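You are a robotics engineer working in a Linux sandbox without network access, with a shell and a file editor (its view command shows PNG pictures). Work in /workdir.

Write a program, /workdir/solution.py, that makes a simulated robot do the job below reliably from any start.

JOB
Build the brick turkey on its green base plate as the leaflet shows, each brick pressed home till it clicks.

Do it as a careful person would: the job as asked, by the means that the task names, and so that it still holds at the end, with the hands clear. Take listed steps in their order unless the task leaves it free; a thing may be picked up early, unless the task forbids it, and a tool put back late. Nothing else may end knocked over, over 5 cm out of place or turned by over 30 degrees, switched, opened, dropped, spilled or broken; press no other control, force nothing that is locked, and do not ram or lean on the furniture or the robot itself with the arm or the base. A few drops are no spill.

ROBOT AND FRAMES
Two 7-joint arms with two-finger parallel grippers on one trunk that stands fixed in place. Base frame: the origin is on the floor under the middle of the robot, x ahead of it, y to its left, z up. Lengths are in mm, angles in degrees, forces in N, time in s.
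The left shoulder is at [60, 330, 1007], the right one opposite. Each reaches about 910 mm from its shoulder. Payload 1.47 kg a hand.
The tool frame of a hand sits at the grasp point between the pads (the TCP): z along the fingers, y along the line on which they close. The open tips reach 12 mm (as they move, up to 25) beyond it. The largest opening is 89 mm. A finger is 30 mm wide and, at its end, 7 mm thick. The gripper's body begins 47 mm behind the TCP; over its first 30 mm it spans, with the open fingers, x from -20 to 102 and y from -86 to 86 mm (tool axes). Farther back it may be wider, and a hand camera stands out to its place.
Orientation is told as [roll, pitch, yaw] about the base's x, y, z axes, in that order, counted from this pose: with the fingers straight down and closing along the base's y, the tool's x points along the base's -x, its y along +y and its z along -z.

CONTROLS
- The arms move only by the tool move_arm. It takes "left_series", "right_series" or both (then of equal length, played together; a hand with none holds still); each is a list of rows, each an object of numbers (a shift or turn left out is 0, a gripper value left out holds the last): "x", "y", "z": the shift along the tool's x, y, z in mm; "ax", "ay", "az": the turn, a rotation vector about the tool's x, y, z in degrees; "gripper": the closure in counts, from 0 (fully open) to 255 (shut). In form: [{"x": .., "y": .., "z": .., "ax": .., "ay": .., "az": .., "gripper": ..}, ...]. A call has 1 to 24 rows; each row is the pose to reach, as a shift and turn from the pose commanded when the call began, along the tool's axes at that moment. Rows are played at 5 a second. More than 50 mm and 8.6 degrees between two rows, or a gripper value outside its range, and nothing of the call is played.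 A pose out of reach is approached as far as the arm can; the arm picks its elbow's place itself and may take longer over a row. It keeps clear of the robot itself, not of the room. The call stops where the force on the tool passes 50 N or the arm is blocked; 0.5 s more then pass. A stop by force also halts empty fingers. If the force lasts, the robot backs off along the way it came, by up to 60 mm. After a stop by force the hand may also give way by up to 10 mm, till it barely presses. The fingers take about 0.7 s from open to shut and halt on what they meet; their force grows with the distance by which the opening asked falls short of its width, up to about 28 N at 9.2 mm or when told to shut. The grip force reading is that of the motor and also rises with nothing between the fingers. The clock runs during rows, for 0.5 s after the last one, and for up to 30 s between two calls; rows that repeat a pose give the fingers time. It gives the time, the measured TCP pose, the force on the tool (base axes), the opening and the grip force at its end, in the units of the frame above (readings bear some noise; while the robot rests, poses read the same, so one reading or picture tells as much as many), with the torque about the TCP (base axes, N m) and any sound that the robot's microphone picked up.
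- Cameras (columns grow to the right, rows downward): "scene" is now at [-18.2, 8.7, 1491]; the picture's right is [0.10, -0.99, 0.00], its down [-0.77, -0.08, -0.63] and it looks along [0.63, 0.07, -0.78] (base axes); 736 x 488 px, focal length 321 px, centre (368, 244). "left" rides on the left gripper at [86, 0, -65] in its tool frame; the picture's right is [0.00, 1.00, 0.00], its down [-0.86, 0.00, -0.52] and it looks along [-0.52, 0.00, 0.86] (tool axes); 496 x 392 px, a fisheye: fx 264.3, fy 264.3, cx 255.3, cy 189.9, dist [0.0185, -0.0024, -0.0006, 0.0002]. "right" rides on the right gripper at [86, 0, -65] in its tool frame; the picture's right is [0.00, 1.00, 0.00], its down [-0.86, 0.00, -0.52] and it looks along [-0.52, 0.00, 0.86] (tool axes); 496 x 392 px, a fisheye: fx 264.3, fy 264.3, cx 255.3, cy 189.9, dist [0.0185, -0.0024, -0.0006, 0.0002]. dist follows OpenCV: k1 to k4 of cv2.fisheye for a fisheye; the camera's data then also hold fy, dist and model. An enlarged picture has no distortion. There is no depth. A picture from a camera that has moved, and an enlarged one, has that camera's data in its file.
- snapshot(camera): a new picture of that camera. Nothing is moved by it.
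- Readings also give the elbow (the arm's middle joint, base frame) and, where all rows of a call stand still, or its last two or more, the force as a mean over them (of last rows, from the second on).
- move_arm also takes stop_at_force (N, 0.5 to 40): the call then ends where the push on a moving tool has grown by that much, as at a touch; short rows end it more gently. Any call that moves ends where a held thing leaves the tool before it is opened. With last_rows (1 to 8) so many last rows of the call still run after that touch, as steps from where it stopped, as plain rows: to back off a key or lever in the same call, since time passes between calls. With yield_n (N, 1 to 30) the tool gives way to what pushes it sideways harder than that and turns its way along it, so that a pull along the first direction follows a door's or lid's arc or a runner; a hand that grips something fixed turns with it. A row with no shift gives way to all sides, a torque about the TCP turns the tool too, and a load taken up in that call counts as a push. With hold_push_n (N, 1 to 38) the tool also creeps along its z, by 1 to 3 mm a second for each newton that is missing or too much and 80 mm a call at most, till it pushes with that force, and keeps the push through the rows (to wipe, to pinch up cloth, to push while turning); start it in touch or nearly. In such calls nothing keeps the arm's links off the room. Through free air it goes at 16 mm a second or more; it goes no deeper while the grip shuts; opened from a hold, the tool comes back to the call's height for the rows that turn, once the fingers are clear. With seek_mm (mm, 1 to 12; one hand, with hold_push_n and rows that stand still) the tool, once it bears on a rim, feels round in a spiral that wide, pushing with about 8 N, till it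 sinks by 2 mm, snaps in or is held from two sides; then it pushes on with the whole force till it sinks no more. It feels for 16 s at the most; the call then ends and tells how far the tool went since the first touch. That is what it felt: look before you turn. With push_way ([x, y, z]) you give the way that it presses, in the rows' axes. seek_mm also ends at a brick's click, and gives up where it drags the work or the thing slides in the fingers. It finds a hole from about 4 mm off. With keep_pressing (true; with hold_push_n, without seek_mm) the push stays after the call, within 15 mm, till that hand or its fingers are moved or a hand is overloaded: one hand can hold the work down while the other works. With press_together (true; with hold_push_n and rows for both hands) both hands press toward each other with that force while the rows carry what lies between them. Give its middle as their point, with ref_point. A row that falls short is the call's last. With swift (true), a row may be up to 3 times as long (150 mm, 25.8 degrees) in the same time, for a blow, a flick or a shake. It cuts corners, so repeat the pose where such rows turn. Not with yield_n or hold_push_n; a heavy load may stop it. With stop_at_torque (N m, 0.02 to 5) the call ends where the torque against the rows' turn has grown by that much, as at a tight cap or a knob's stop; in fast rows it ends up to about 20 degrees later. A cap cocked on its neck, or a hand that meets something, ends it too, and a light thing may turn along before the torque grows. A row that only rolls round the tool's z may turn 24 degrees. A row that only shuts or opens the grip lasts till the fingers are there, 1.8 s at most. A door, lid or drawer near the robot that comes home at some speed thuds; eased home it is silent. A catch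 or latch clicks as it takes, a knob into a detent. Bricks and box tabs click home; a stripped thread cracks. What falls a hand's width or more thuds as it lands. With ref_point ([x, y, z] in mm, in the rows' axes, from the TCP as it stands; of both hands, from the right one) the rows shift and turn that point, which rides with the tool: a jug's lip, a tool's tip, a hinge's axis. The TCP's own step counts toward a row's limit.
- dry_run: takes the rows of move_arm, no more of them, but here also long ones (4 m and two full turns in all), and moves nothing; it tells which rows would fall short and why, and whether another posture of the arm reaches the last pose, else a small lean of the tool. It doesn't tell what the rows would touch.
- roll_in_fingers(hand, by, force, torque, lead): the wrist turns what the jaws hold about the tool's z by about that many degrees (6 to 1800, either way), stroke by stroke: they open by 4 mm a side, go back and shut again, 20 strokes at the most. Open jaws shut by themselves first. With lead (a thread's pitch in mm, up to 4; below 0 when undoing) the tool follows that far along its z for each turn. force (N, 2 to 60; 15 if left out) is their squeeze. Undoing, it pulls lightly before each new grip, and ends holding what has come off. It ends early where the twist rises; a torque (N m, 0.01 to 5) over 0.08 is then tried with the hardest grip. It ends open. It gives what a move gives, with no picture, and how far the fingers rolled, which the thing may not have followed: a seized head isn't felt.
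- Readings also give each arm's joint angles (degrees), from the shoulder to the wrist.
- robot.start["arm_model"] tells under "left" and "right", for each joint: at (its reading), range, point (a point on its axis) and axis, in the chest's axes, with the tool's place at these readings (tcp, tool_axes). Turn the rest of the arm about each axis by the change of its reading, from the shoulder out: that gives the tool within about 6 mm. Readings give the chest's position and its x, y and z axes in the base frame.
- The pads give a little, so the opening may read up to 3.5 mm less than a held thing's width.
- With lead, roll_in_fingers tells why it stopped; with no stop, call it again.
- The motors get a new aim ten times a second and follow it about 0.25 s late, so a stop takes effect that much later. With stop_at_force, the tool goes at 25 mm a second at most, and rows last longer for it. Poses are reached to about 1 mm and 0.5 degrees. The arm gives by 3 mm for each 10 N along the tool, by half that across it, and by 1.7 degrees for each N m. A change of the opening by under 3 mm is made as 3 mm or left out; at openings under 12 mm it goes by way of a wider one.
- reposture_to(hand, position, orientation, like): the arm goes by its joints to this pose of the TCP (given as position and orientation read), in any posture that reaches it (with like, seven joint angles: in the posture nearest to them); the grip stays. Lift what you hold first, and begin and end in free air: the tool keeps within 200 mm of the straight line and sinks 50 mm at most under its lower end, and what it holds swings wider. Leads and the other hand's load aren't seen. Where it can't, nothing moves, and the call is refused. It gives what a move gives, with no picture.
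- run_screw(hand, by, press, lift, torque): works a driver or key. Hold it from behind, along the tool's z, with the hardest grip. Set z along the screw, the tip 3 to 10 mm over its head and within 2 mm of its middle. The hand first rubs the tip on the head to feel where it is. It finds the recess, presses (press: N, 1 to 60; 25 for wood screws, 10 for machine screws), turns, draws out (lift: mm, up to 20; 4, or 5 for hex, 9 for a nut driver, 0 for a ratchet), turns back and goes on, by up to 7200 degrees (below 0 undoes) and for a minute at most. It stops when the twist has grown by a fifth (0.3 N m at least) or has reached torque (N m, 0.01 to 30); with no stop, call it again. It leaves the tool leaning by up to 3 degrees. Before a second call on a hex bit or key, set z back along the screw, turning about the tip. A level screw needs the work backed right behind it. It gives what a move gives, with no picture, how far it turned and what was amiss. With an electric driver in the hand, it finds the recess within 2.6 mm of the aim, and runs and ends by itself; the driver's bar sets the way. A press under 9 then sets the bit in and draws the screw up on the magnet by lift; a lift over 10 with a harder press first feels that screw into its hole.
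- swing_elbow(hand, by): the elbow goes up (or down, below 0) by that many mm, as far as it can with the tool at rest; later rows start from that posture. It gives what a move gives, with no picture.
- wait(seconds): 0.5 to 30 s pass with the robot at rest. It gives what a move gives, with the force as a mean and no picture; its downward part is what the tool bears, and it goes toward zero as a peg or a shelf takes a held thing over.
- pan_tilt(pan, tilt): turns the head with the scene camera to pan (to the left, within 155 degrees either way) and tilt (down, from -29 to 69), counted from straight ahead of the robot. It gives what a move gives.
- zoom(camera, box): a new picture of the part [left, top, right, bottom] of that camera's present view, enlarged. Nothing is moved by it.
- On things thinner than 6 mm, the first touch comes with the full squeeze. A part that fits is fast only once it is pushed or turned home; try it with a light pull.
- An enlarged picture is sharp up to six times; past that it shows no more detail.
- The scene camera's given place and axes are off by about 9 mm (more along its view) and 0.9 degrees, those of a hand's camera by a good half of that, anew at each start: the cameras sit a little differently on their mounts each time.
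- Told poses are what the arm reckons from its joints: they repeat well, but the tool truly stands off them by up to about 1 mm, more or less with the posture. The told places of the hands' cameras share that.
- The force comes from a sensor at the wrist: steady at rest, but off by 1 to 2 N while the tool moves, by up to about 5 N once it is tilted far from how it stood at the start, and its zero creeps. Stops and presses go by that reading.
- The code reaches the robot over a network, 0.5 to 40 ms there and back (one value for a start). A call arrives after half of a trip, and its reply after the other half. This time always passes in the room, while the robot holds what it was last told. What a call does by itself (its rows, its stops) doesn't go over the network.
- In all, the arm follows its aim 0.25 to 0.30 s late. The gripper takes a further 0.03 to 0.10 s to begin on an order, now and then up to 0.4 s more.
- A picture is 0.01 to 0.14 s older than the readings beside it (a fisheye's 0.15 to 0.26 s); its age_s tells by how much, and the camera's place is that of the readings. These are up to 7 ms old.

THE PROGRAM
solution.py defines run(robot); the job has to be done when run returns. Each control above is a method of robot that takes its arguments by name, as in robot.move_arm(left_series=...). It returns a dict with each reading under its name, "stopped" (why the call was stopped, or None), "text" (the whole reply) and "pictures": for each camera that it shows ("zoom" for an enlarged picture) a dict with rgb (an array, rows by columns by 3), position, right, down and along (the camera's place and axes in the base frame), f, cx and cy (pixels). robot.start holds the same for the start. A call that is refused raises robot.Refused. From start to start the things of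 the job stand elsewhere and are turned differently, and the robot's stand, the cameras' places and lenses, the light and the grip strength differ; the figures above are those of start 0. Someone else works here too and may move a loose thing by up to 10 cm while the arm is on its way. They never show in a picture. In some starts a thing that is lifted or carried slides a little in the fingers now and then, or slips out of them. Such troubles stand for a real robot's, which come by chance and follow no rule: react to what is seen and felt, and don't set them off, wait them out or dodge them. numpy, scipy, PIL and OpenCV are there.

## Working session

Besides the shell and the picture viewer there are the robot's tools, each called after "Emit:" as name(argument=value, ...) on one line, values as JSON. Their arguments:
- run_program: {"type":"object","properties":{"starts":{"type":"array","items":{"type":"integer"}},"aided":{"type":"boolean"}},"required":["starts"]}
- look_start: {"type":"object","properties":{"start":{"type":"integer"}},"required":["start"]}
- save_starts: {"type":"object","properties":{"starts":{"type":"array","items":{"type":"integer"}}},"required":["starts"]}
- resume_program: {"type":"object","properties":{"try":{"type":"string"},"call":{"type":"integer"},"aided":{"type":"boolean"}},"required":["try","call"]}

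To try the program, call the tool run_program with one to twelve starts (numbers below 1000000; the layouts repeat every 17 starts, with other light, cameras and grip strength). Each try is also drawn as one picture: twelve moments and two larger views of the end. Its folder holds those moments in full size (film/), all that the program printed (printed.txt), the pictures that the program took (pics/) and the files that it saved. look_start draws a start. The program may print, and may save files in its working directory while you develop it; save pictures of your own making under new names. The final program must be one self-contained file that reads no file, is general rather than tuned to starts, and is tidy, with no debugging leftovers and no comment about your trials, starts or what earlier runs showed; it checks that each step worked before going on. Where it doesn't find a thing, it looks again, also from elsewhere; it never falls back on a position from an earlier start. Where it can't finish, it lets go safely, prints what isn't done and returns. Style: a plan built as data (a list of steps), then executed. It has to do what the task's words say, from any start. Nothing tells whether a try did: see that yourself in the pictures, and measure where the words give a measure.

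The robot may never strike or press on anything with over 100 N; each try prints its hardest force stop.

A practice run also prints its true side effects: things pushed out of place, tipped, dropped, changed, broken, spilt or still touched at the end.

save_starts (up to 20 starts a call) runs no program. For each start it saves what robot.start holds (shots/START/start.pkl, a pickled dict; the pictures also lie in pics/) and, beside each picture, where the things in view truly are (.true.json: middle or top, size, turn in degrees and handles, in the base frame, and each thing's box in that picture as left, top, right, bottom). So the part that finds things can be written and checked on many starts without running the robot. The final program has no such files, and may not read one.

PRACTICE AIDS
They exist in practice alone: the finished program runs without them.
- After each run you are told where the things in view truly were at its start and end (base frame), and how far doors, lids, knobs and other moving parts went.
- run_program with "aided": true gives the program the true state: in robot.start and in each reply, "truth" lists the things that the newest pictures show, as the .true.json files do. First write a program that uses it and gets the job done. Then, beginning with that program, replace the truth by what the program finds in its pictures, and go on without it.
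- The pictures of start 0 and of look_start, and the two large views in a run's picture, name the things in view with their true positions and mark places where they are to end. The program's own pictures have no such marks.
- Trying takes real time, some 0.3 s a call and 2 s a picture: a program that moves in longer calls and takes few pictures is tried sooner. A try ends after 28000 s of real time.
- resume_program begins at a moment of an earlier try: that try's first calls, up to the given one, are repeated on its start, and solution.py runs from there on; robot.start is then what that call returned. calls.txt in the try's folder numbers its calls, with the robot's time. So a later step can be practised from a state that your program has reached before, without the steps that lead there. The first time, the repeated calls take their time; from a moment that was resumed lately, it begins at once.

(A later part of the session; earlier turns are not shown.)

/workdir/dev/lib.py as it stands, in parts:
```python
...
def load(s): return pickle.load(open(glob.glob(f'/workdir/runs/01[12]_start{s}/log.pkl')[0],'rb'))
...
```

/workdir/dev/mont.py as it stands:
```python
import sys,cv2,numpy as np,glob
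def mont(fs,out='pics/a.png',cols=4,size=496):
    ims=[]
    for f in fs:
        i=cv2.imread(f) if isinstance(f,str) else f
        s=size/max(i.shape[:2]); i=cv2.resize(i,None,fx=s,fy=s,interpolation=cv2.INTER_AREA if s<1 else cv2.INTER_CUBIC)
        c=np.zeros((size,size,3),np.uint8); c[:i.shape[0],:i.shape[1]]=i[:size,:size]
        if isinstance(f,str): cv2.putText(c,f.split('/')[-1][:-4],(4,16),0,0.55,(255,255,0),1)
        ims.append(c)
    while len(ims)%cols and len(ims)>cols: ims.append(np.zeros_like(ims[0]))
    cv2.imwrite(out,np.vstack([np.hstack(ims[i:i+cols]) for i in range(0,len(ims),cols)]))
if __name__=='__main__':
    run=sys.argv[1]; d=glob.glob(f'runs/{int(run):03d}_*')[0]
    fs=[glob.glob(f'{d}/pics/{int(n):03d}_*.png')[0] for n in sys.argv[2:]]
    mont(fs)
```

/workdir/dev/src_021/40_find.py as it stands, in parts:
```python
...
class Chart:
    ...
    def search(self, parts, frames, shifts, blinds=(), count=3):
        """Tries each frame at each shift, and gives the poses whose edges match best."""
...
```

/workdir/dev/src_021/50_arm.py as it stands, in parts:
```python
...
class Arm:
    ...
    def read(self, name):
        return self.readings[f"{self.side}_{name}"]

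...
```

```bash
cd /workdir && cat src/45_bench.py; cat dev/x_log.py dev/build.sh dev/sum.sh dev/tr.sh
```

```text
# ---------------------------------------------------------------- what lies where

LEAFLET_LEAN = 0.45


@dataclass(eq=False)
class Brick:
    kind: Kind
    frame: np.ndarray

    @property
    def centre(self):
        return apply(self.frame, (0, 0, self.kind.height / 2))

    @property
    def corners(self):
        return apply(self.frame, self.kind.hull)


class Bench:
    """What is known of the table: the mat, the model on it, the loose bricks and other things."""

    def __init__(self):
        self.level = TABLE_GUESS
        self.mat = None
        self.base = None
        self.built = [(BASE, np.eye(4))]
        self.loose = []
        self.clutter = np.zeros((0, 3))

    @property
    def top(self):
        return self.level + corners_of(self.built, np.eye(4))[:, 2].max()

    def model_blinds(self):
        return [(kind, self.base @ place) for kind, place in self.built]

    def on_model(self, brick):
        return (abs(apply(inv(self.base), brick.centre)[:2]) < BASE.half).all()

    def inside_mat(self, place):
        """How far the place lies inside the mat's edge."""
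        return cv2.pointPolygonTest(self.mat, tuple(map(float, place[:2])), True)

    def places(self, margin):
        """A grid of places on the mat, this far inside its edge."""
        low, high = self.mat.min(axis=0), self.mat.max(axis=0)
        grid = np.mgrid[low[0]:high[0]:12, low[1]:high[1]:12].reshape(2, -1).T
        return grid[[self.inside_mat(place) > margin for place in grid]]

    def room(self, hand, opening, ignore=None):
        """The least gap between the gripper in this pose and the things round it."""
        parts = [(b.kind, b.frame) for b in self.loose if b is not ignore] + self.model_blinds()
        points = [apply(frame, kind.points) for kind, frame in parts if norm(frame[:2, 3] - hand[:2, 3]) < 220]
        if not points:
            return np.inf
        local = apply(inv(hand), np.concatenate(points))
        return min(solid.distance(local).min() for solid in hand_solids(round(opening)))

    def room_to_clutter(self, hand, opening=50):
        """The same for the things behind the mat."""
        local = apply(inv(hand), self.clutter[norm(self.clutter[:, :2] - hand[:2, 3], axis=1) < 200])
        return min(solid.distance(local).min(initial=np.inf) for solid in hand_solids(round(opening)))

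    def room_below(self, hand, opening):
        """The same for the mat and the table."""
        corners = apply(hand, np.concatenate([solid.corners for solid in hand_solids(round(opening))]))
        low = corners[corners[:, 2] < self.level + 10]
        return min((c[2] - self.level + MAT_THICKNESS * (self.inside_mat(c) < -3) for c in low), default=np.inf)

    def cruise(self, place):
        """The height at which the TCP, with a brick below it, passes over everything at this place."""
        nearness = 1 if self.base is None else np.clip((230 - norm(place - self.base[:2, 3])) / 80, 0, 1)
        return self.level + 82 + nearness * max(0, self.top - self.level - 34)

    def find_mat(self, view):
        """Takes the mat's outline from a wide view, and gives the place where most green is."""
        chart = Chart(view, np.array([600.0, 0.0, self.level]), (400, 800))
        mat = chart.places[largest_patch(chart.coloured("white"))].astype(np.float32)
        if len(mat) < 20000:
            raise Setback("the mat isn't in view")
        self.mat = cv2.boxPoints(cv2.minAreaRect(mat))
        near = chart.covered(np.insert(self.mat, 2, self.level, axis=1), 20)
        green = chart.coloured("green") & near
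        peak = chart.places.reshape(-1, 2)[share(green, 151).argmax()]
        green &= norm(chart.places - peak, axis=2) < 130
        if green.sum() < 200:
            raise Setback("the base plate isn't in view")
        return np.r_[(chart.places[green].min(axis=0) + chart.places[green].max(axis=0)) / 2, self.level]

    def find_model(self, view, near):
        guesses = turned(pose(near), range(0, 180 if len(self.built) == 1 else 360, 6))
        if self.base is not None and norm(self.base[:3, 3] - near) < 60:
            guesses.insert(0, self.base)
        sighting = spot(view, self.built, guesses, 50, (10, 10, 15, 1, 1, 10))
        if sighting is None:
            raise Setback("the base plate isn't in view")
        self.place_model(sighting.frame)
        return sighting

    def place_model(self, frame):
        """While the plate is bare, its front is chosen as the long side away from the robot."""
        self.base = frame @ pose(yaw=180) if len(self.built) == 1 and frame[0, 1] > 0 else frame

    def find_clutter(self, chart):
        """The cells beside and behind the mat that show big things: white ones, or finely patterned."""
        pattern = np.minimum(*(share(chart.edges[i] > 0.3, 25) for i in (0, 4))) > 0.08
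        things = pattern | (share(chart.coloured("white"), 9) > 0.8)
        things &= chart.places[..., 0] > self.mat[:, 0].mean()
        things &= ~chart.covered(np.insert(self.mat, 2, self.level, axis=1), 12)
        _, labels, stats, _ = cv2.connectedComponentsWithStats(things.astype(np.uint8))
        return things & (stats[labels, cv2.CC_STAT_AREA] > 5000)

    def walls(self, chart, things):
        """Points on the outside of those things: the white leaflet leans back, the rest stands upright."""
        rim = things & (share(things, 3) < 1) & (chart.places.sum(axis=2).round() % 4 == 0)
        leaning = share(chart.coloured("white") & things, 61)[rim] > 0.05
        feet = np.insert(chart.places[rim], 2, self.level, axis=1)
        return np.concatenate([feet + height * (UP + np.outer(leaning, (LEAFLET_LEAN, 0, 0)))
                               for height in range(0, 200, 25)])

    def hidden(self, brick, eye):
        """Whether the brick lies on the model, or partly behind it as seen from this eye."""
        return self.on_model(brick) or any(
            kind.body.hides(apply(inv(frame), brick.corners), apply(inv(frame), eye)).any()
            for kind, frame in self.model_blinds()[1:])

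    def find_loose(self, charts, wanted):
        """Finds the wanted bricks (a list of kinds): the upright ones first, then those that aren't.
        Bricks that the model hides are taken to lie where they were."""
        clutter = [self.find_clutter(chart) for chart in charts]
        self.clutter = np.concatenate([self.walls(chart, things) for chart, things in zip(charts, clutter)])
        kept = [brick for brick in self.loose if self.hidden(brick, charts[0].view.eye)]
        wanted = Counter(wanted) - Counter(brick.kind for brick in kept)
        found, sure = [], []
        for tilts in (UPRIGHT, LEANING, TUMBLED):
            missing = wanted - Counter(sighting.parts[0][0] for sighting in sure)
            for chart, things in zip(charts, clutter):
                free = chart.covered(np.insert(self.mat, 2, self.level, axis=1), 200) & (share(things, 15) < 0.1)
                free &= chart.places[..., 0] > self.mat[:, 0].min() - 45
                for corners in [s.corners for s in sure + kept] + [corners_of([p], self.base) for p in self.built[1:]]:
                    free &= ~chart.covered(corners, 3)
                found += find_bricks(chart, missing, tilts, self.level - 3, free, self.model_blinds())
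            chosen = self.choose(found, wanted)
            sure = [sighting for sighting in chosen if sighting.support > CLEARLY_SEEN]
        self.loose = kept + [self.rested(sighting) for sighting in chosen]

    @staticmethod
    def choose(sightings, wanted):
        """The best sightings: one for a place, and no more of a kind than are wanted."""
        chosen, missing = [], Counter(wanted)
        for sighting in sorted(sightings, key=lambda sighting: -sighting.evidence):
            kind, middle = sighting.parts[0][0], sighting.corners.mean(axis=0)
            if missing[kind] > 0 and all(norm((middle - s.corners.mean(axis=0))[:2]) > 24 for s in chosen):
                missing[kind] -= 1
                chosen.append(sighting)
        return chosen

    def rested(self, sighting):
        """The brick of a sighting from afar, slid along the line of sight until it rests on something."""
        brick = Brick(sighting.parts[0][0], sighting.frame)
        flat = tilt_of(brick.frame) < 6 and self.inside_mat(brick.centre) > 0
        gap = sighting.corners[:, 2].min() - (self.level if flat else self.level - MAT_THICKNESS + 1)
        if abs(gap) < 20:
            sight = brick.centre - sighting.view.eye
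            brick.frame = pose(-gap * sight / sight[2]) @ brick.frame
        return brick


# ---- dev logging
import pickle, traceback, time
np.set_printoptions(suppress=True, linewidth=200, precision=2)
LOG=[]; OUT=open('trace.txt','w'); STATE=dict(clock=0,n=0,tag='')
def T(*a): print(f"[{STATE['clock']:.0f} #{STATE['n']}]",*a,file=OUT,flush=True)
class Proxy:
    def __init__(s,r): s._r=r; s.start=r.start; s.Refused=r.Refused
    def __getattr__(s,k):
        f=getattr(s._r,k)
        def g(**kw):
            STATE['n']+=1
            r=f(**kw); STATE['clock']=r.get('clock',STATE['clock'])
            if r.get('truth'): STATE['truth']=r['truth']
            if k!='move_arm' and r.get('heard'): T('   HEARD in',k,r['heard'])
            if k=='move_arm':
                h='left' if 'left_series' in kw else 'right'
                ex={a:b for a,b in r.items() if not a.startswith(('left','right','chest','head','stopped')) and a not in('text','truth','pictures','clock')}
                T('   move',h[0],len(kw[h+'_series']),{a:b for a,b in kw.items() if 'series' not in a} or '',r[h+'_position'],r[h+'_orientation'],'F',r[h+'_ft_force'],'w',r[h+'_width'],r[h+'_grasp_force'],(r['stopped'] or '')[:260 if STATE['n']<40 or 'as much as was asked' not in str(r['stopped']) else 18],ex or '')
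            return r
        return g
def wrap(cls,name,after=None,before=None):
    f=getattr(cls,name)
    def g(self,*a,**k):
        if before: before(self,*a,**k)
        try: r=f(self,*a,**k)
        except Setback as e:
            if not hasattr(e,'told'): e.told=1; T('SETBACK in',name,e); print(f"[{STATE['clock']:.0f} #{STATE['n']}]",end=' ')
            raise
        if after: after(self,r,*a,**k)
        return r
    setattr(cls,name,g)
def ps(f): return f"{f[:3,3].round(1)} yaw {yaw_of(f):.1f} tilt {difference(f,pose(yaw=yaw_of(f)))[3:5].round(1)}"
def look_after(arm,view,points):
    b=arm.bench
    LOG.append(dict(n=STATE['n'],side=arm.side,rgb=view.rgb.astype(np.uint8),told=view.told,f=view.focal,c=view.centre,corr=arm.correction,hand=arm.hand,width=arm.read('width'),
        base=b.base.copy(),nbuilt=len(b.built),held=None if arm.held is None else (arm.held.kind.name,arm.held.frame.copy()),tag=STATE['tag'],truth=STATE.get('truth')))
wrap(Arm,'look',look_after)
_spot=spot
def spot(view,parts,guesses,*a,**k):
    s=_spot(view,parts,guesses,*a,**k); guess=guesses[0]
    if s is not None and LOG and LOG[-1]['n']==STATE['n']: LOG[-1].setdefault('spots',[]).append((parts[0][0].name,len(parts),s.frame,s.support,s.body_support))
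    T('  spot',parts[0][0].name,len(parts),None if s is None else (f'{s.support:.2f} {s.body_support:.2f}',difference(s.frame,guess).round(1).tolist(),ps(s.frame)))
    return s
def tag(t):
    def f(self,*a,**k): STATE['tag']=t; T(t,*[x for x in a if isinstance(x,Step)])
    return f
wrap(Builder,'survey',lambda s,r,*a:[T('  base',ps(s.bench.base),'level',s.bench.level)]+[T('  loose',b.kind.name,ps(b.frame)) for b in s.bench.loose],tag('survey'))
wrap(Builder,'calibrate_hand',lambda s,r,arm:T('  calibrated',arm.side,difference(arm.correction,np.eye(4)),ps(s.bench.base)),tag('calib'))
wrap(Builder,'pick',lambda s,r,w:T('  held',ps(w.arm.held.frame),w.arm.read('joint angles')),lambda s,w:(tag('pick')(s),T('  way',w.arm.side,w.brick.kind.name,ps(w.frame),'cost',round(w.cost),'opening',w.opening)))
wrap(Builder,'attach',lambda s,r,arm,step:T('  attached',arm.read('joint angles')),tag('attach'))
wrap(Builder,'relocate',None,tag('relocate')); wrap(Builder,'set_down',None,tag('set_down')); wrap(Builder,'touch_model',None,tag('touch')); wrap(Builder,'do',None,tag('do'))
def rel(s,arm,step): return difference(inv(s.bench.base)@arm.hand@arm.held.frame,step.place)
wrap(Builder,'measure',lambda s,r,arm,step,*a:T('  measured',difference(inv(s.bench.base)@r.frame,step.place)) if arm.held is None else None)
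wrap(Builder,'drive_home',lambda s,r,*a:T('  home',r),tag('drive_home')); wrap(Builder,'empty_hands',None,tag('empty')); wrap(Builder,'find_level',None,tag('level'))
wrap(Builder,'measure_held',lambda s,r,arm,step,*a:(STATE.update(step=step,b=s),T('  in hand',ps(arm.held.frame),'rel',rel(s,arm,step))))
wrap(Builder,'press',lambda s,r,arm,f:T('  PRESSED',STATE['step'],'grip' if arm.held else 'tips','click',r,rel(s,arm,STATE['step']) if arm.held else ''))
wrap(Arm,'feel',lambda arm,r,*a,**k:T('  TOUCH',rel(STATE['b'],arm,STATE['step'])) if arm.held and k.get('force')==2.5 else None)
wrap(Arm,'settle',lambda arm,r,*a,**k:T('  settled',rel(STATE['b'],arm,STATE['step'])) if arm.held else None)
_run=run
def run(robot):
    try: _run(Proxy(robot))
    except Exception: traceback.print_exc(file=OUT); print(traceback.format_exc()[-150:])
    pickle.dump(LOG,open('log.pkl','wb')); OUT.close()
#!/bin/bash
# usage: build.sh [extra dev files appended]
cd /workdir; cat src/*.py "$@" > solution.py; python3 -m py_compile solution.py && wc -l solution.py
#!/bin/bash
# sum.sh RUNPREFIX : per start click summary + anomalies
for d in /workdir/runs/$1*; do echo "== $(basename $d): grip-click $(grep -c 'grip click True' $d/trace.txt) tips-click $(grep -c 'tips click True' $d/trace.txt) touches $(grep -c TOUCH $d/trace.txt) homes $(grep -c 'home True' $d/trace.txt) setdowns $(grep -c set_down $d/trace.txt)"
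grep -E "click False|SETBACK|home False|HEARD|Error|'heard': '[^c]" $d/trace.txt | sed 's/  */ /g' | cut -c1-${W:-130}; done
#!/bin/bash
# tr.sh RUN [from call] [to call] : compact trace
awk -v a=${2:-0} -v b=${3:-99999} '{match($0,/#[0-9]+/); n=substr($0,RSTART+1,RLENGTH-1)+0; if(n>=a&&n<=b)print}' /workdir/runs/$1*/trace.txt | sed 's/stopped in row \([0-9]*\).*as far along as t[a-z]*/ROW\1/; s/stop_at_force/stop/; s/hold_push_n/push/; s/  */ /g' | cut -c1-${W:-200}
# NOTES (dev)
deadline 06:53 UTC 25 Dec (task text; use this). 
```

```bash
cd /workdir && cat dev/mock.py dev/show.py; ls; ls runs 2>/dev/null | tail -20
```

```text
# kinematic mock: perfect vision, simple contact. usage: mock.py start[:seed] ...
from lib import *
import time,traceback,copy
ENV=pickle.load(open('/workdir/dev/env.pkl','rb')); V=int(os.environ.get('V',0))
class World:
    Refused=RuntimeError
    def __init__(w,s,seed):
        e=ENV[s]; w.start=Fake(s).start; w.r={k:copy.deepcopy(v) for k,v in w.start.items() if k!='pictures'}
        w.rng=np.random.default_rng(seed); w.seed=seed
        b=w.b=Bench(); b.mat,b.clutter,b.level=e['mat'],e['clutter'],748.0
        b.base=e['things'][0][1].copy(); b.place_model(b.base); b.loose=[Brick(KN[n],f.copy()) for n,f in e['things'][1:]]
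        for k in b.loose:
            if seed: k.frame=k.frame@pose(yaw=w.rng.uniform(0,360))
            ins=b.inside_mat(k.centre); k.frame[2,3]=748 if ins>-4 else 740
            g=np.array([b.inside_mat(k.centre+d)-b.inside_mat(k.centre-d) for d in np.eye(3)]); g/=norm(g)+1e-9
            if ins<=-4:
                for t in range(0,40):
                    f=pose(tilt=np.cross(g,UP)*t)@pose(yaw=yaw_of(k.frame)); f[:3,3]=k.frame[:3,3]; f[2,3]+=740-apply(f,k.kind.hull)[:,2].min()
                    if all(p[2]>747.8 or b.inside_mat(p)<0 for p in apply(f,k.kind.points)): k.frame=f; break
        if seed%2:
            for k in w.rng.choice(b.loose,2,replace=False):
                if b.inside_mat(k.centre)>0: k.frame=resting(k.kind,np.r_[k.centre[:2],748],w.rng.uniform(0,360),TUMBLED[w.rng.integers(4 if k.kind.height<10 else 5)] if k.kind.height>10 else (0,0,0))
        w.held={}; w.notes=Counter(); w.clock=0; w.n=0
    def hand(w,s):
        f=pose(w.r[s+'_position']); f[:3,:3]=Rotation.from_euler('xyz',w.r[s+'_orientation'],degrees=True).as_matrix(); return f
    def put(w,s,f):
        w.r[s+'_position']=f[:3,3].tolist(); w.r[s+'_orientation']=Rotation.from_matrix(f[:3,:3]).as_euler('xyz',degrees=True).tolist()
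        a=w.arms[s]; w.r[s+'_joint angles']=[0,0,0,0,0,0,a.sign*a.polar(f)[3]]
        if s in w.held: w.held[s][0].frame=f@w.held[s][1]
    def touching(w,s,f,force):
        b=w.b; op=w.r[s+'_width']
        if f[2,3]>1000: return None
        if s in w.held:
            k,rel=w.held[s]; fr=f@rel; c=apply(fr,k.kind.hull)
            if c[:,2].min()<748-0.2 and b.inside_mat(fr[:3,3])>0 or c[:,2].min()<739.5: return 'brick on floor'
            if len(b.built)<=len(PLAN):
                o=(inv(b.base@PLAN[len(b.built)-1].place)@fr)[:3,3]
                if norm(o[:2])<1 and o[2]<(0.1 if force>15 else 3.1): return 'seat'
            pts=apply(fr,k.kind.points)
            for kk,ff in [(x.kind,x.frame) for x in b.loose]+b.model_blinds():
                if norm(ff[:3,3]-fr[:3,3])<120 and kk.body.distance(apply(inv(ff),pts)).min()<-0.4: return 'brick hits '+kk.name
        if b.room_below(f,op)<0: return 'floor'
        if b.room(f,op)<-0.3: return 'things'
        if b.room_to_clutter(f,op)<0: return 'clutter'
    def reply(w,stopped=None,**k): w.n+=1; return dict(copy.deepcopy(w.r),stopped=stopped,**k)
    def move_arm(w,left_series=None,right_series=None,stop_at_force=None,hold_push_n=None):
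        s='left' if left_series else 'right'; rows=left_series or right_series; f0=cur=w.hand(s); assert len(rows)<=24; b=w.b
        prev=np.zeros(6); w.clock+=.5+.2*len(rows)
        for r in rows:
            c=np.array([r[k] for k in ('x','y','z','ax','ay','az')]); d=difference(nudged(I4,c),nudged(I4,prev)); prev=c
            if norm(d[:3])>50 or norm(d[3:])>8.6: w.notes['ROW TOO LONG']+=1
            goal=f0@TOOL_AXES@nudged(I4,c)@TOOL_AXES
            if w.arms[s].slack(goal)<0: w.notes['out of reach '+TAG[0]]+=1; V and print('   OUT',s,w.arms[s].polar(goal).round(),w.arms[s].slack(goal))
            if abs(w.arms[s].polar(goal)[3])>172: w.notes['twist '+TAG[0]]+=1
            if 'gripper' in r:
                op=89*(1-r['gripper']/255); old=w.r[s+'_width']
                if s in w.held:
                    if op>old+1:
                        k=w.held.pop(s)[0]; w.r[s+'_width']=op
                        if k.kind is not None and not getattr(k,'on',0):
                            t=tilt_of(k.frame)
                            if t>3 and not b.on_model(k):
                                c=k.corners; pv=c[c[:,2].argmin()]; d=k.centre-pv; d[2]=0; axs=np.cross(UP,k.frame[:3,2]); axs/=norm(axs); sg=np.sign(np.cross(UP,d)@axs)
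                                tt=(np.ceil(t/90) if sg>0 else np.floor(t/90))*90; k.frame=nudged(k.frame,np.r_[0,0,0,axs*(tt-t)])
                                ax=np.argmax(abs(k.frame[2,:3])); v=k.frame[:3,ax]*np.sign(k.frame[2,ax]); rv=np.cross(v,UP); rv=rv/norm(rv)*np.degrees(np.arcsin(min(1,norm(rv)))) if norm(rv)>1e-6 else rv
                                k.frame=nudged(k.frame,np.r_[0,0,0,rv]); k.frame[2,3]+=748-k.corners[:,2].min(); w.notes['tipped']+=1
                            b.loose.append(k)
                else:
                    w.r[s+'_width']=op
                    for k in b.loose:
                        p=apply(inv(cur),apply(k.frame,k.kind.points)); p=p[(abs(p[:,0])<15)&(p[:,2]>-tip_length(30)+1)&(abs(p[:,1])<old/2+1)]
                        if len(p) and np.ptp(p[:,1])>op and op<old:
                            k.frame=cur@pose((0,-(p[:,1].max()+p[:,1].min())/2,0))@inv(cur)@k.frame
                            b.loose.remove(k); w.held[s]=(k,inv(cur)@k.frame); w.r[s+'_width']=np.ptp(p[:,1]); break
            if hold_push_n:
                b.base=pose((*(goal-cur)[:2,3],0))@b.base; cur=goal; w.put(s,cur); continue
            for f in line(cur,goal,0.5 if stop_at_force else 15):
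                t=w.touching(s,f,stop_at_force or 0)
                if t and stop_at_force and f[2,3]<cur[2,3]:
                    heard=None
                    if stop_at_force>15 and s in w.held:
                        k=w.held[s][0]; st=PLAN[len(b.built)-1]; o=(inv(b.base@st.place)@k.frame)[:3,3]
                        if norm(o[:2])<1 and o[2]<3.3: k.on=1; b.built.append((st.kind,st.place)); heard='click'; k.kind=k.kind
                    if V: print('   stop',TAG[0],t,heard or '')
                    return w.reply('force',heard=heard)
                if t and not stop_at_force and t not in('seat',) and not (f[2,3]>cur[2,3]+.1 and TAG[0] in('attach','pick','set_down','calib','near')): w.notes[f'HIT {t} in {TAG[0]}']+=1; V and print('   HIT',t,f[:3,3].round(1),w.r[s+'_width'],b.room_below(f,w.r[s+'_width']))
                cur=f; w.put(s,cur)
        return w.reply()
    def wait(w,seconds): return w.reply()
class Seen:
    def __init__(s,f): s.frame=f; s.support=1
    def steadied(s,*a): return s.frame
def spot(view,parts,guesses,radius,spread,blinds=()):
    if parts[0][0] is BASE: fs=[W.b.base@pose(yaw=t) for t in ((0,180) if len(parts)==1 else (0,))]
    else: fs=[f for k in W.b.loose+[h[0] for h in W.held.values()] if k.kind is parts[0][0] for f in symmetries(k)]
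    fs=[f for f in fs if norm((f-guesses[0])[:2,3])<radius+3]
    return Seen(min(fs,key=lambda f:norm(difference(f,guesses[0]))).copy()) if fs else None
def calibrate(s,f,*a): return I4,s[-1].frame,0
Arm.look=lambda s,p:None
import lib; lib.spot=spot; lib.calibrate=calibrate
def survey(s):
    for a in s.arms: a.park()
    b=s.bench; b.mat,b.clutter,b.level=W.b.mat,W.b.clutter,748.; b.place_model(W.b.base.copy()); W.b.base=b.base.copy()
    if any(a.calibrated for a in s.arms): s.scene_correction=I4
    b.loose=[Brick(k.kind,k.frame.copy()) for k in W.b.loose]; W.notes['survey']+=1
Builder.survey=survey
TAG=['']
def tagged(name,t):
    f=getattr(Builder,name)
    def g(s,*a,**k):
        old=TAG[0]; TAG[0]=t
        if V: print(t,[str(x) if isinstance(x,Step) else x.kind.name if isinstance(x,Brick) else (x.arm.side,x.brick.kind.name,round(x.cost),x.arm.polar(x.frame@x.grip.frame).round().tolist()) for x in a if isinstance(x,(Step,Brick,Way))])
        if t=='set_down': W.notes[t]+=1
        if t=='near': k0=W.b.base.copy()
        try: return f(s,*a,**k)
        finally:
            TAG[0]=old
            if t=='near':
                if len(W.b.built)==1: W.b.base=s.bench.base.copy()
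                if norm((k0-W.b.base)[:3,3])>1: W.notes['drag']+=int(norm((k0-W.b.base)[:3,3]))
    setattr(Builder,name,g)
for n,t in (('pick','pick'),('attach','attach'),('set_down','set_down'),('bring_near','near'),('calibrate_hand','calib'),('survey','survey')): tagged(n,t)
for a in sys.argv[1:] or map(str,ENV):
    s,seed=(map(int,(a+':0').split(':')[:2])); W=World(s,seed); B=Builder(W); W.arms={x.side:x for x in B.arms}; t=time.time()
    print(a,end=' ')
    try: B.build(PLAN)
    except Exception: print(traceback.format_exc()[-500:])
    print('    ',len(W.b.built)-1,dict(W.notes),'clock',round(W.clock),'cpu',round(time.time()-t),flush=True)
from lib import *
L=logs(sys.argv[1]); ims=[]
for n in sys.argv[2:]:
    raw=n.endswith('r'); l=[l for l in L if l['n']==int(n.rstrip('r'))][0]; v=view_of(l); items=[]
    if not raw:
        bl=blinds_of(l)
        if l['held']:
            k=KN[l['held'][0]]; f=l['hand']@l['held'][1]; items.append((Outline(v,[(k,I4)],f,bl),f)); bl=bl+[(k,f)]
        items.append((Outline(v,built(l['nbuilt']),l['base'],bl),l['base']))
    im=draw(v,items)
    if not raw:
        for s,f in blinds_of(l): wire(im,v,s,f)
    cv2.putText(im,f"{n} {l['tag']}",(8,30),0,1,(255,255,255),2); ims.append(im)
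mont(ims,'/workdir/pics/a.png',cols=min(len(ims),int(os.environ.get('C',3))),size=int(os.environ.get('S',640)))
__pycache__
dev
layouts.txt
pics
runs
shots
solution.py
src
start0
015_start5
015_start7
016_start5
017_start5
018_start5
019_start10
019_start5
019_start6
019_start7
020_start10
020_start11
020_start15
020_start3
020_start4
020_start8
021_start0
021_start10
021_start15
021_start8
022_start0
```

```bash
cd /workdir && dev/sum.sh 021; for s in 0 8; do echo == $s; grep -E "TOUCH|PRESSED|settled" runs/021_start$s/trace.txt | sed 's/  */ /g' | cut -c1-150 | head -80; done
```

```text
== 021_start0: grip-click 13 tips-click 2 touches 33 homes 15 setdowns 1
[106 #60] PRESSED step 2 (orange 2x4 plate) grip click False [-1.18 -0.55 2.89 0.19 0.12 0.28]
[262 #160] PRESSED step 4 (red 2x3 brick) grip click False [ 0.09 -0.17 2.09 -0.41 -0.22 0.03]
[419 #263] move l 18 {'stop_at_force': 28.0} [598.4, -56.6, 844.1] [0.1, 0.6, 119.4] F [0.0, 1.4, -0.3] w 31.6 28.1 stopped in row
[419 #263] PRESSED step 7 (yellow sloped brick) grip click False [-1.15 0.11 0.77 -0.07 0.51 -0.02]
[423 #267] home False
[445 #282] PRESSED step 7 (yellow sloped brick) grip click False [-1.63 -0.3 -0.38 -0.75 1.39 -0.23]
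[448 #286] home False
[462 #297] move l 6 {'stop_at_force': 5.0} [594.8, -53.9, 850.8] [0.0, -0.1, 118.3] F [-0.3, 1.7, 0.3] w 31.6 27.5 {'heard': 'pop'
[519 #340] PRESSED step 7 (yellow sloped brick) grip click False [ 0.1 -0.27 -0.51 -0.49 0.5 -0.06]
[522 #344] home False
== 021_start10: grip-click 13 tips-click 2 touches 20 homes 15 setdowns 1
[107 #67] PRESSED step 2 (orange 2x4 plate) grip click False [-0.3 -0.88 3.43 -0.19 -0.31 0.07]
[168 #108] PRESSED step 3 (brown 2x4 brick) grip click False [ 0.08 0.15 -2.36 -0.58 0.23 0.15]
[278 #185] SETBACK in attach stopped in row 7 (right hand): the held thing left the tool; the commanded pose is now the measured o
== 021_start15: grip-click 14 tips-click 1 touches 17 homes 15 setdowns 11
[183 #106] PRESSED step 2 (orange 2x4 plate) grip click False [-0.64 -0.87 2.91 0.4 0.39 -0.04]
[316 #188] SETBACK in pick the red 2x3 brick isn't where it was
== 021_start8: grip-click 14 tips-click 1 touches 22 homes 15 setdowns 1
[120 #69] PRESSED step 2 (orange 2x4 plate) grip click False [ 0.03 -0.35 3.19 -0.01 0. 0.07]
[364 #239] SETBACK in pick the fingers met something beside the yellow 2x4 brick
[470 #319] SETBACK in pick the fingers met something beside the red 2x2 brick
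== 0
[101 #58] settled [-0.09 0.29 5.59 0.4 -0.18 0.28]
[103 #59] TOUCH [-0.19 0.11 3.29 0.4 -0.18 0.28]
[106 #60] PRESSED step 2 (orange 2x4 plate) grip click False [-1.18 -0.55 2.89 0.19 0.12 0.28]
[119 #68] PRESSED step 2 (orange 2x4 plate) tips click True 
[138 #81] settled [ 0.08 -0.19 6.08 -0.09 -0.08 0.16]
[139 #82] TOUCH [-0.14 0.04 3.48 -0.09 -0.08 0.06]
[144 #83] PRESSED step 3 (brown 2x4 brick) grip click True [ 0.39 0.04 -2.82 -0.39 0.42 0.16]
[163 #98] settled [ 0.11 0.34 6.14 -0.16 -0.08 0.1 ]
[165 #99] TOUCH [-0.19 0.52 3.24 -0.36 -0.08 0.1 ]
[169 #100] PRESSED step 3 (brown 2x4 brick) grip click True [-0.61 -0.16 -3.46 -0.47 0.52 -0.1 ]
[188 #114] settled [-0.07 -0.18 5.68 0.09 0.04 0.16]
[190 #115] TOUCH [ 0.11 -0.28 3.08 0.09 0.04 0.16]
[194 #116] PRESSED step 4 (red 2x3 brick) grip click True [ 0.31 -0.32 -2.83 -0.42 0.73 0.16]
[242 #144] settled [ 0.3 -0.24 6.29 -0.11 -0.22 0.03]
[244 #145] TOUCH [-0.05 -0.8 3.19 -0.01 -0.22 0.03]
[249 #151] settled [0.7 0.06 6.49 0.09 0.28 0.03]
[251 #152] TOUCH [ 0.31 -0.64 2.89 0.09 0.28 0.03]
[255 #156] settled [ 0.44 0.02 6.19 -0.11 -0.22 0.03]
[256 #157] TOUCH [ 0.79 -0.18 3.99 -0.11 -0.22 0.03]
[258 #159] TOUCH [ 0.78 -0.4 4.09 -0.11 -0.22 0.03]
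[262 #160] PRESSED step 4 (red 2x3 brick) grip click False [ 0.09 -0.17 2.09 -0.41 -0.22 0.03]
[273 #168] PRESSED step 4 (red 2x3 brick) tips click True 
[293 #181] settled [-0.16 -0.19 5.86 0.2 -0.12 -0.15]
[294 #182] TOUCH [ 0.31 -0.57 3.16 0.2 -0.12 -0.15]
[296 #183] settled [-0. -0.46 6.06 0.3 -0.12 -0.15]
[298 #184] TOUCH [-0.08 -1.04 3.26 0.2 -0.12 -0.15]
[299 #186] settled [ 0.2 -0.17 6.16 0.2 -0.12 -0.15]
[301 #187] TOUCH [ 0.08 -0.56 3.06 0.2 -0.12 -0.15]
[305 #188] PRESSED step 5 (brown 2x4 brick) grip click True [ 0.53 -0.33 -4.12 -1.1 -0.01 -0.15]
[322 #201] settled [ 0.07 -0.11 6.21 -0.02 0.02 0.12]
[324 #202] TOUCH [-0.11 -0.01 3.31 -0.02 0.02 0.12]
[328 #203] PRESSED step 6 (orange 2x4 brick) grip click True [-0.13 -0.8 -0.98 -0.62 0.02 0.23]
[352 #219] settled [ 0.23 -0.26 6.28 -0.09 -0.23 -0.07]
[354 #220] TOUCH [-0.18 -0.37 3.48 -0.09 -0.23 -0.07]
[357 #221] PRESSED step 6 (orange 2x4 brick) grip click True [ 1.45 0.21 -1.88 -0.39 0.27 0.03]
[381 #238] settled [ 0.04 0.29 5.84 -0.07 -0.12 0.12]
[382 #239] TOUCH [-0.39 -0.02 3.65 -0.17 -0.02 0.12]
[387 #241] PRESSED step 7 (yellow 2x4 brick) grip click True [-0.55 -0.19 -4.25 -0.37 1.38 0.22]
[407 #255] settled [-0.48 -0.06 6.4 0.23 0.01 -0.12]
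[408 #256] TOUCH [-0.35 -0.11 3.8 0.23 -0.09 -0.12]
[409 #257] settled [-0.11 0.19 6.49 0.23 0.01 -0.12]
[411 #258] TOUCH [-0.61 0.03 3.7 0.23 -0.09 -0.12]
[411 #259] settled [-0.47 0.07 5.9 0.23 -0.09 -0.12]
[413 #260] TOUCH [-0.83 0.05 3.7 0.23 -0.09 -0.12]
[415 #262] TOUCH [-1.19 0.02 3.6 0.23 -0.09 -0.12]
[419 #263] PRESSED step 7 (yellow sloped brick) grip click False [-1.15 0.11 0.77 -0.07 0.51 -0.02]
[439 #280] settled [-0.03 -0.06 5.96 -0.08 -0.13 -0.26]
[440 #281] TOUCH [ 0.01 -0.42 3.26 -0.08 -0.13 -0.26]
[445 #282] PRESSED step 7 (yellow sloped brick) grip click False [-1.63 -0.3 -0.38 -0.75 1.39 -0.23]
[463 #298] settled [-0.11 -0.25 6.33 0.08 0.05 0.03]
[465 #299] TOUCH [-0.61 -0.11 1.74 0.08 0.05 0.03]
[468 #302] settled [-0.19 -0.07 6.24 0.08 -0.05 0.03]
[470 #303] TOUCH [-0.74 -0.46 2.54 0.08 -0.05 0.03]
[470 #304] settled [-0.37 -0.2 4.54 0.08 -0.05 0.03]
[472 #305] TOUCH [-0.64 -0.28 2.64 0.08 -0.05 0.03]
[474 #307] TOUCH [-0.84 -0.55 2.54 0.08 0.05 0.03]
[479 #309] PRESSED step 7 (yellow sloped brick) grip click True [-1.35 -0.29 -3.71 -0.63 1.35 0.03]
[503 #327] settled [ 0.34 -0.02 6.98 0.11 0.01 0.33]
[504 #328] TOUCH [ 0.07 -0.1 6.78 0.11 0.01 0.33]
[506 #330] settled [ 0.07 -0.1 6.68 0.11 0.01 0.33]
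[507 #331] TOUCH [ 0.02 -0.19 6.68 0.11 0.01 0.33]
[512 #336] settled [-0.03 -0.27 6.18 0.11 0.01 -0.17]
[513 #337] TOUCH [-0.29 -0.13 6.08 0.11 0.01 -0.17]
[515 #339] TOUCH [-0.37 0.14 5.98 0.11 0.01 -0.17]
[519 #340] PRESSED step 7 (yellow sloped brick) grip click False [ 0.1 -0.27 -0.51 -0.49 0.5 -0.06]
[536 #356] settled [ 0.4 -0.17 5.53 -0.25 -0.05 -0.09]
[538 #357] TOUCH [ 0.09 -0.13 2.63 -0.25 -0.05 -0.09]
[542 #358] PRESSED step 7 (yellow sloped brick) grip click True [-0.69 -0.26 -4.13 -0.56 0.85 -0.09]
[567 #375] settled [ 0.06 -0.12 6.81 0.01 -0.21 -0.13]
[569 #376] TOUCH [ 0.42 -0.31 3.01 0.01 -0.21 -0.13]
[573 #377] PRESSED step 8 (red 2x2 brick) grip click True [-0.25 -0.7 -0.92 -0.29 0.19 -0.13]
[622 #407] settled [-0.15 0.06 6.72 -0.1 0.18 0.15]
[624 #408] TOUCH [-0.64 -0.12 3.22 -0.1 0.08 0.15]
[628 #412] settled [-0.15 -0.12 6.1 0.1 -0.22 -0.15]
[629 #413] TOUCH [-0.48 -0.08 3.2 0.1 -0.12 -0.05]
[634 #414] PRESSED step 9 (yellow 2x3 plate) grip click True [ 0.62 -0.83 -2.92 -0.5 0.37 -0.15]
[652 #428] settled [-0.27 -0.03 6.03 0.09 -0.06 -0.12]
[654 #429] TOUCH [-0.35 0.23 2.73 0.09 -0.06 -0.02]
[658 #430] PRESSED step 10 (brown 2x2 brick) grip click True [ 0.43 0.07 -3.81 -0.5 0.55 -0.03]
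[676 #443] settled [ 0.1 -0.23 5.82 0. -0.06 0.16]
== 8
[115 #67] settled [ 0.14 -0.26 5.59 -0.01 0. 0.07]
[116 #68] TOUCH [ 0.15 -0.21 3.59 -0.11 0. 0.07]
[120 #69] PRESSED step 2 (orange 2x4 plate) grip click False [ 0.03 -0.35 3.19 -0.01 0. 0.07]
[131 #77] PRESSED step 2 (orange 2x4 plate) tips click True 
[147 #90] settled [ 0.26 0.14 6.25 0.1 -0.08 0.06]
[148 #91] TOUCH [-0.05 0.07 3.65 0.1 -0.08 0.06]
[152 #92] PRESSED step 3 (brown 2x4 brick) grip click True [ 0.49 0.19 -2.04 -0.6 0.12 0.06]
[171 #107] settled [-0.17 0.33 5.77 0.29 0.02 -0.12]
[172 #108] TOUCH [-0.4 0.05 3.37 0.29 0.02 -0.12]
[176 #109] PRESSED step 3 (brown 2x4 brick) grip click True [-0.84 0.35 -2.23 -0.41 0.22 0.08]
[198 #127] settled [ 0.03 -0.21 5.96 -0.22 -0.11 0.12]
[199 #128] TOUCH [ 0.13 -0.21 3.36 -0.22 -0.11 0.12]
[203 #129] PRESSED step 4 (red 2x3 brick) grip click True [-0.27 -0.71 -0.14 -0.42 0.19 0.22]
[254 #161] settled [ 0.05 -0.32 6.24 -0.12 0.27 -0.08]
[256 #162] TOUCH [ 0.04 -0.36 3.14 -0.02 0.27 -0.08]
[260 #163] PRESSED step 4 (red 2x3 brick) grip click True [ 0.36 -0.7 -0.57 -0.42 -0.13 -0.08]
[282 #180] settled [0.19 0.11 6.3 0.3 0.08 0.28]
[284 #181] TOUCH [0.4 0.19 3.4 0.3 0.08 0.28]
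[289 #183] PRESSED step 5 (brown 2x4 brick) grip click True [ 0.81 -1.32 -5.06 -0.9 -0.51 0.29]
[310 #201] settled [-0.48 -0.15 6.48 0.14 0.01 -0.05]
[312 #202] TOUCH [-0.2 -0.29 3.88 0.14 0.01 -0.05]
[313 #203] settled [-0.17 -0.09 5.38 0.14 0.01 -0.05]
[314 #204] TOUCH [-0.02 -0.52 3.98 0.14 0.01 0.05]
[316 #206] settled [-0.03 0.29 5.98 0.14 0.01 0.05]
[317 #207] TOUCH [ 0.15 0.18 3.68 0.14 0.01 -0.05]
[321 #208] PRESSED step 6 (orange 2x4 brick) grip click True [ 0.34 -0.38 0.37 -0.27 -0.18 0.15]
[347 #227] settled [ 0.47 0.01 6.23 -0.14 -0.02 -0.22]
[348 #228] TOUCH [-0.1 -0.64 3.14 -0.14 -0.02 -0.22]
[350 #230] settled [-0.05 -0.14 6.63 -0.14 -0.02 -0.22]
[351 #231] TOUCH [ 0.13 -0.36 3.23 -0.14 -0.02 -0.22]
[355 #232] PRESSED step 6 (orange 2x4 brick) grip click True [-0.33 -0.48 -0.57 -0.24 0.08 -0.22]
[398 #264] settled [ 0.05 -0.11 6.2 -0.08 -0.07 0.09]
[399 #265] TOUCH [-0.27 -0.38 3.5 -0.08 -0.07 0.09]
[403 #266] PRESSED step 7 (yellow 2x4 brick) grip click True [-0.49 0.36 0.11 -0.68 0.12 0.19]
[423 #283] settled [-0.29 -0.17 6.68 -0.17 0.08 -0.07]
[425 #284] TOUCH [-0.14 -0.28 2.88 -0.17 -0.02 -0.07]
[428 #285] PRESSED step 7 (yellow sloped brick) grip click True [-0.08 0.27 -0.52 -0.57 0.17 -0.17]
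[447 #301] settled [-0.04 -0.24 5.98 0.18 0.08 0.08]
[448 #302] TOUCH [-0.17 -0.43 3.78 0.18 0.08 0.08]
[453 #307] settled [ 0.09 -0.24 6.18 -0.32 0.08 0.08]
[454 #308] TOUCH [ 0.12 -0.44 3.28 -0.32 -0.02 0.08]
[458 #309] PRESSED step 7 (yellow sloped brick) grip click True [ 0.37 0. -0.71 -0.72 0.18 0.08]
[502 #341] settled [0.21 0.09 6.72 0.07 0.05 0.22]
[504 #342] TOUCH [-0.09 0.01 3.02 0.07 0.05 0.12]
[508 #343] PRESSED step 8 (red 2x2 brick) grip click True [-0.11 -0.55 -0.41 -0.33 0.35 0.22]
[529 #357] settled [-0.09 -0.05 6.46 0.05 0.1 0.09]
[531 #358] TOUCH [-0.21 -0.24 3.86 0.05 0.1 0.09]
[533 #361] settled [-0.07 0.15 5.96 0.05 0.1 0.09]
[535 #362] TOUCH [0.03 0.14 3.86 0.05 0.1 0.09]
[540 #367] settled [ 0.12 0.14 5.46 0.05 -0.21 -0.31]
[541 #368] TOUCH [ 0.44 0.15 3.55 0.15 -0.2 -0.11]
[545 #369] PRESSED step 9 (yellow 2x3 plate) grip click True [ 0. -0.2 -0.56 -0.65 0.29 -0.21]
[563 #383] settled [-0.24 -0.13 6.16 0.1 -0.01 0.02]
[564 #384] TOUCH [-0.19 -0.55 2.67 0.1 -0.01 0.02]
[568 #385] PRESSED step 10 (brown 2x2 brick) grip click True [ 0.19 -0.31 -1.06 -0.4 0.29 0.12]
[590 #399] settled [ 0.25 -0.18 6.52 0.17 -0.11 0.18]
[592 #400] TOUCH [-0.06 -0.32 3.82 0.07 -0.11 0.09]
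[594 #403] settled [ 0.2 -0.17 5.92 0.17 -0.21 0.08]
[596 #404] TOUCH [ 0.03 -0.43 3.72 0.07 -0.11 0.09]
[600 #405] PRESSED step 11 (black round brick) grip click True [ 0.45 0.16 -2.27 -0.54 0.19 0.09]
```

```bash
cd /workdir && cat dev/x_exp.py; W=220 dev/tr.sh 022_start0 0 999 | head -70; cat dev/lib.py | head -60
```

```text
def run(robot):
    a=object.__new__(Arm); a.robot,a.side,a.readings,a.sign,a.clicks=robot,'left',robot.start,1,0; a.shoulder=SHOULDER; a.aim=a.hand; a.parked=False
    start=a.hand; inward=-heading(a.polar(start)[1]); out=[]
    for i in range(1,40):
        d=i*1.0; goal=pose(np.r_[PRESS_SLANT*inward*max(0,d-3),-d])@start
        rows=[goal]; a.play(rows); a.aim=goal
        F=a.read('ft_force'); out.append(f"{a.hand[2,3]:.1f}/{F[2]:.0f}"+(f"*{a.readings.get('heard')}*" if a.readings.get('heard') else ''))
        if F[2]>44 or a.readings['stopped']: break
    print(' '.join(out), F, a.read('orientation'))
import glob,pickle,sys,os
exec(''.join(open(f).read() for f in sorted(glob.glob('/workdir/src/*.py'))))
sys.path.insert(0,'/workdir/dev')
from mont import mont
NAMES={'green base plate':BASE,'orange two-by-four building plate':ORANGE_PLATE,'orange two-by-four brick':ORANGE_4,'brown two-by-four brick':BROWN_4,'brown two-by-two brick':BROWN_2,'red two-by-three brick':RED_3,'red two-by-two brick':RED_2,'yellow two-by-four brick':YELLOW_4,'yellow two-by-two sloped brick':YELLOW_SLOPE,'yellow two-by-three building plate':YELLOW_PLATE,'black round brick':BLACK_ROUND}
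I4=np.eye(4); np.set_printoptions(suppress=True,linewidth=160)
def true_pose(t):
    k=NAMES[t['name']]; return k,pose(np.array(t['centre'])-[0,0,(k.height+STUD_H)/2] if t['tilt'] else [*t['centre'][:2],t['foot_top_z'][0]],t['yaw'])
def draw(view,items,z=2,img=None):
    im=cv2.resize(view.rgb[:,:,::-1].clip(0,255).astype(np.uint8),None,fx=z,fy=z,interpolation=cv2.INTER_CUBIC) if img is None else img
    for o,f in items:
        for p in view.project(apply(f,o.points)):
            cv2.circle(im,tuple(np.round(((p+.5)*z-.5)*16).astype(int)),12,(255,255,0),-1,cv2.LINE_AA,4)
    return im
def load(s): return pickle.load(open(glob.glob(f'/workdir/runs/01[12]_start{s}/log.pkl')[0],'rb'))
def survey_set(s):
    L=load(s)
    if isinstance(L,dict): return L['full'],L['pics'],L['truth']
    return L[0]['pic'],[l['pic'] for l in L if l['tag']=='survey'],L[0]['truth']
import json
def pic(run,n):
    d=glob.glob(f'/workdir/runs/{run}*')[0]; f=glob.glob(f'{d}/pics/{n:03d}_*.png')[0]
    j=json.load(open(f[:-4]+'.json')); j={k:(np.array(v) if isinstance(v,list) else v) for k,v in j.items()}
    j['rgb']=cv2.imread(f)[:,:,::-1].copy(); return j
def logs(run): return pickle.load(open(glob.glob(f'/workdir/runs/{run}*')[0]+'/log.pkl','rb'))
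def view_of(l):
    t=l['told']; return View(dict(right=t[:3,0],down=t[:3,1],along=t[:3,2],position=t[:3,3],f=l['f'],cx=l['c'][0]+.5,cy=l['c'][1]+.5,rgb=l['rgb']),l['corr'])
KN={k.name:k for k in NAMES.values()}
def built(n): return [(BASE,I4)]+[(s.kind,s.place) for s in PLAN[:n-1]]
def blinds_of(l): return [(s,l['hand']) for s in hand_solids(round(l['width']))[2:]]
def wire(im,v,solid,f,z=2,col=(0,0,255)):
    h=cv2.convexHull(((v.project(apply(f,solid.corners))+.5)*z).clip(-4000,4000).astype(np.int32)); cv2.polylines(im,[h],True,col,1)
class Fake:
    Refused=RuntimeError
    def __init__(s,start): s.start=pickle.load(open(f'/workdir/shots/{start%17}/start.pkl','rb'))
def scene_pics(run):
    out=[]
    for f in sorted(glob.glob(glob.glob(f'/workdir/runs/{run}*')[0]+'/pics/*_zoom.json')):
        if json.load(open(f))['position'][2]>1400: out.append(int(os.path.basename(f)[:-10]))
    return outawk: fatal: cannot open file `/workdir/runs/022_start0*/trace.txt' for reading: No such file or directory
```

```bash
cd /workdir/dev && cat > drift.py <<'EOF'
import re,glob,numpy as np,sys
np.set_printoptions(suppress=True,precision=2,linewidth=150)
rows=[]
for f in [f for p in sys.argv[1:] for f in glob.glob(f'/workdir/runs/{p}*/trace.txt')]:
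    L=open(f).read().split('\n'); prev=None
    for i,l in enumerate(L):
        m=re.search(r"move (\w) \d+ (\{.*?\})? ?\[(.*?)\] \[(.*?)\] F \[(.*?)\]",l)
        if m:
            p=np.array(eval(m[3])); side=m[1]
            if m[2] and "2.5" in m[2] and prev is not None:
                sh=np.array([60,330 if side=='l' else -330]); o=(p[:2]-sh); r=np.linalg.norm(o); o/=r; d=(p-prev)
                rows.append([d[:2]@o,np.cross(o,d[:2])*(1 if side=='l' else -1),d[2],r,eval(m[5])[2]])
            prev=p
R=np.array(rows); print(len(R),R.mean(0),R.std(0))
for lo,hi in((0,560),(560,620),(620,660),(660,800)):
    k=(R[:,3]>lo)&(R[:,3]<=hi); print(lo,hi,k.sum(),R[k].mean(0),R[k].std(0))
EOF
python3 drift.py 020 021 2>&1 | grep -v Warn; python3 - <<'EOF'
import json,glob
j=json.load(open(glob.glob('/workdir/shots/3/pics/*scene*.true.json')[0])); j=j if isinstance(j,list) else j.get('things',j)
print([t['name'] for t in j])
EOF
```

```text
  rows.append([d[:2]@o,np.cross(o,d[:2])*(1 if side=='l' else -1),d[2],r,eval(m[5])[2]])
92 [  0.25  -0.05  -2.71 615.95   0.37] [ 0.22  0.21  0.72 35.37  0.36]
0 560 6 [  0.28  -0.02  -2.62 546.47   0.05] [0.2  0.12 0.43 6.29 0.16]
560 620 45 [  0.23  -0.06  -2.54 595.24   0.3 ] [ 0.21  0.22  0.83 17.48  0.35]
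620 660 32 [  0.25  -0.05  -2.93 643.85   0.46] [ 0.24  0.21  0.57 11.66  0.33]
660 800 9 [  0.33  -0.04  -2.78 666.59   0.61] [0.2  0.21 0.48 7.55 0.36]
['green base plate', 'orange two-by-four building plate', 'brown two-by-four brick', 'brown two-by-four brick', 'red two-by-three brick', 'red two-by-three brick', 'brown two-by-four brick', 'orange two-by-four brick', 'orange two-by-four brick', 'yellow two-by-four brick', 'yellow two-by-two sloped brick', 'yellow two-by-two sloped brick', 'red two-by-two brick', 'yellow two-by-three building plate', 'brown two-by-two brick', 'black round brick']
```

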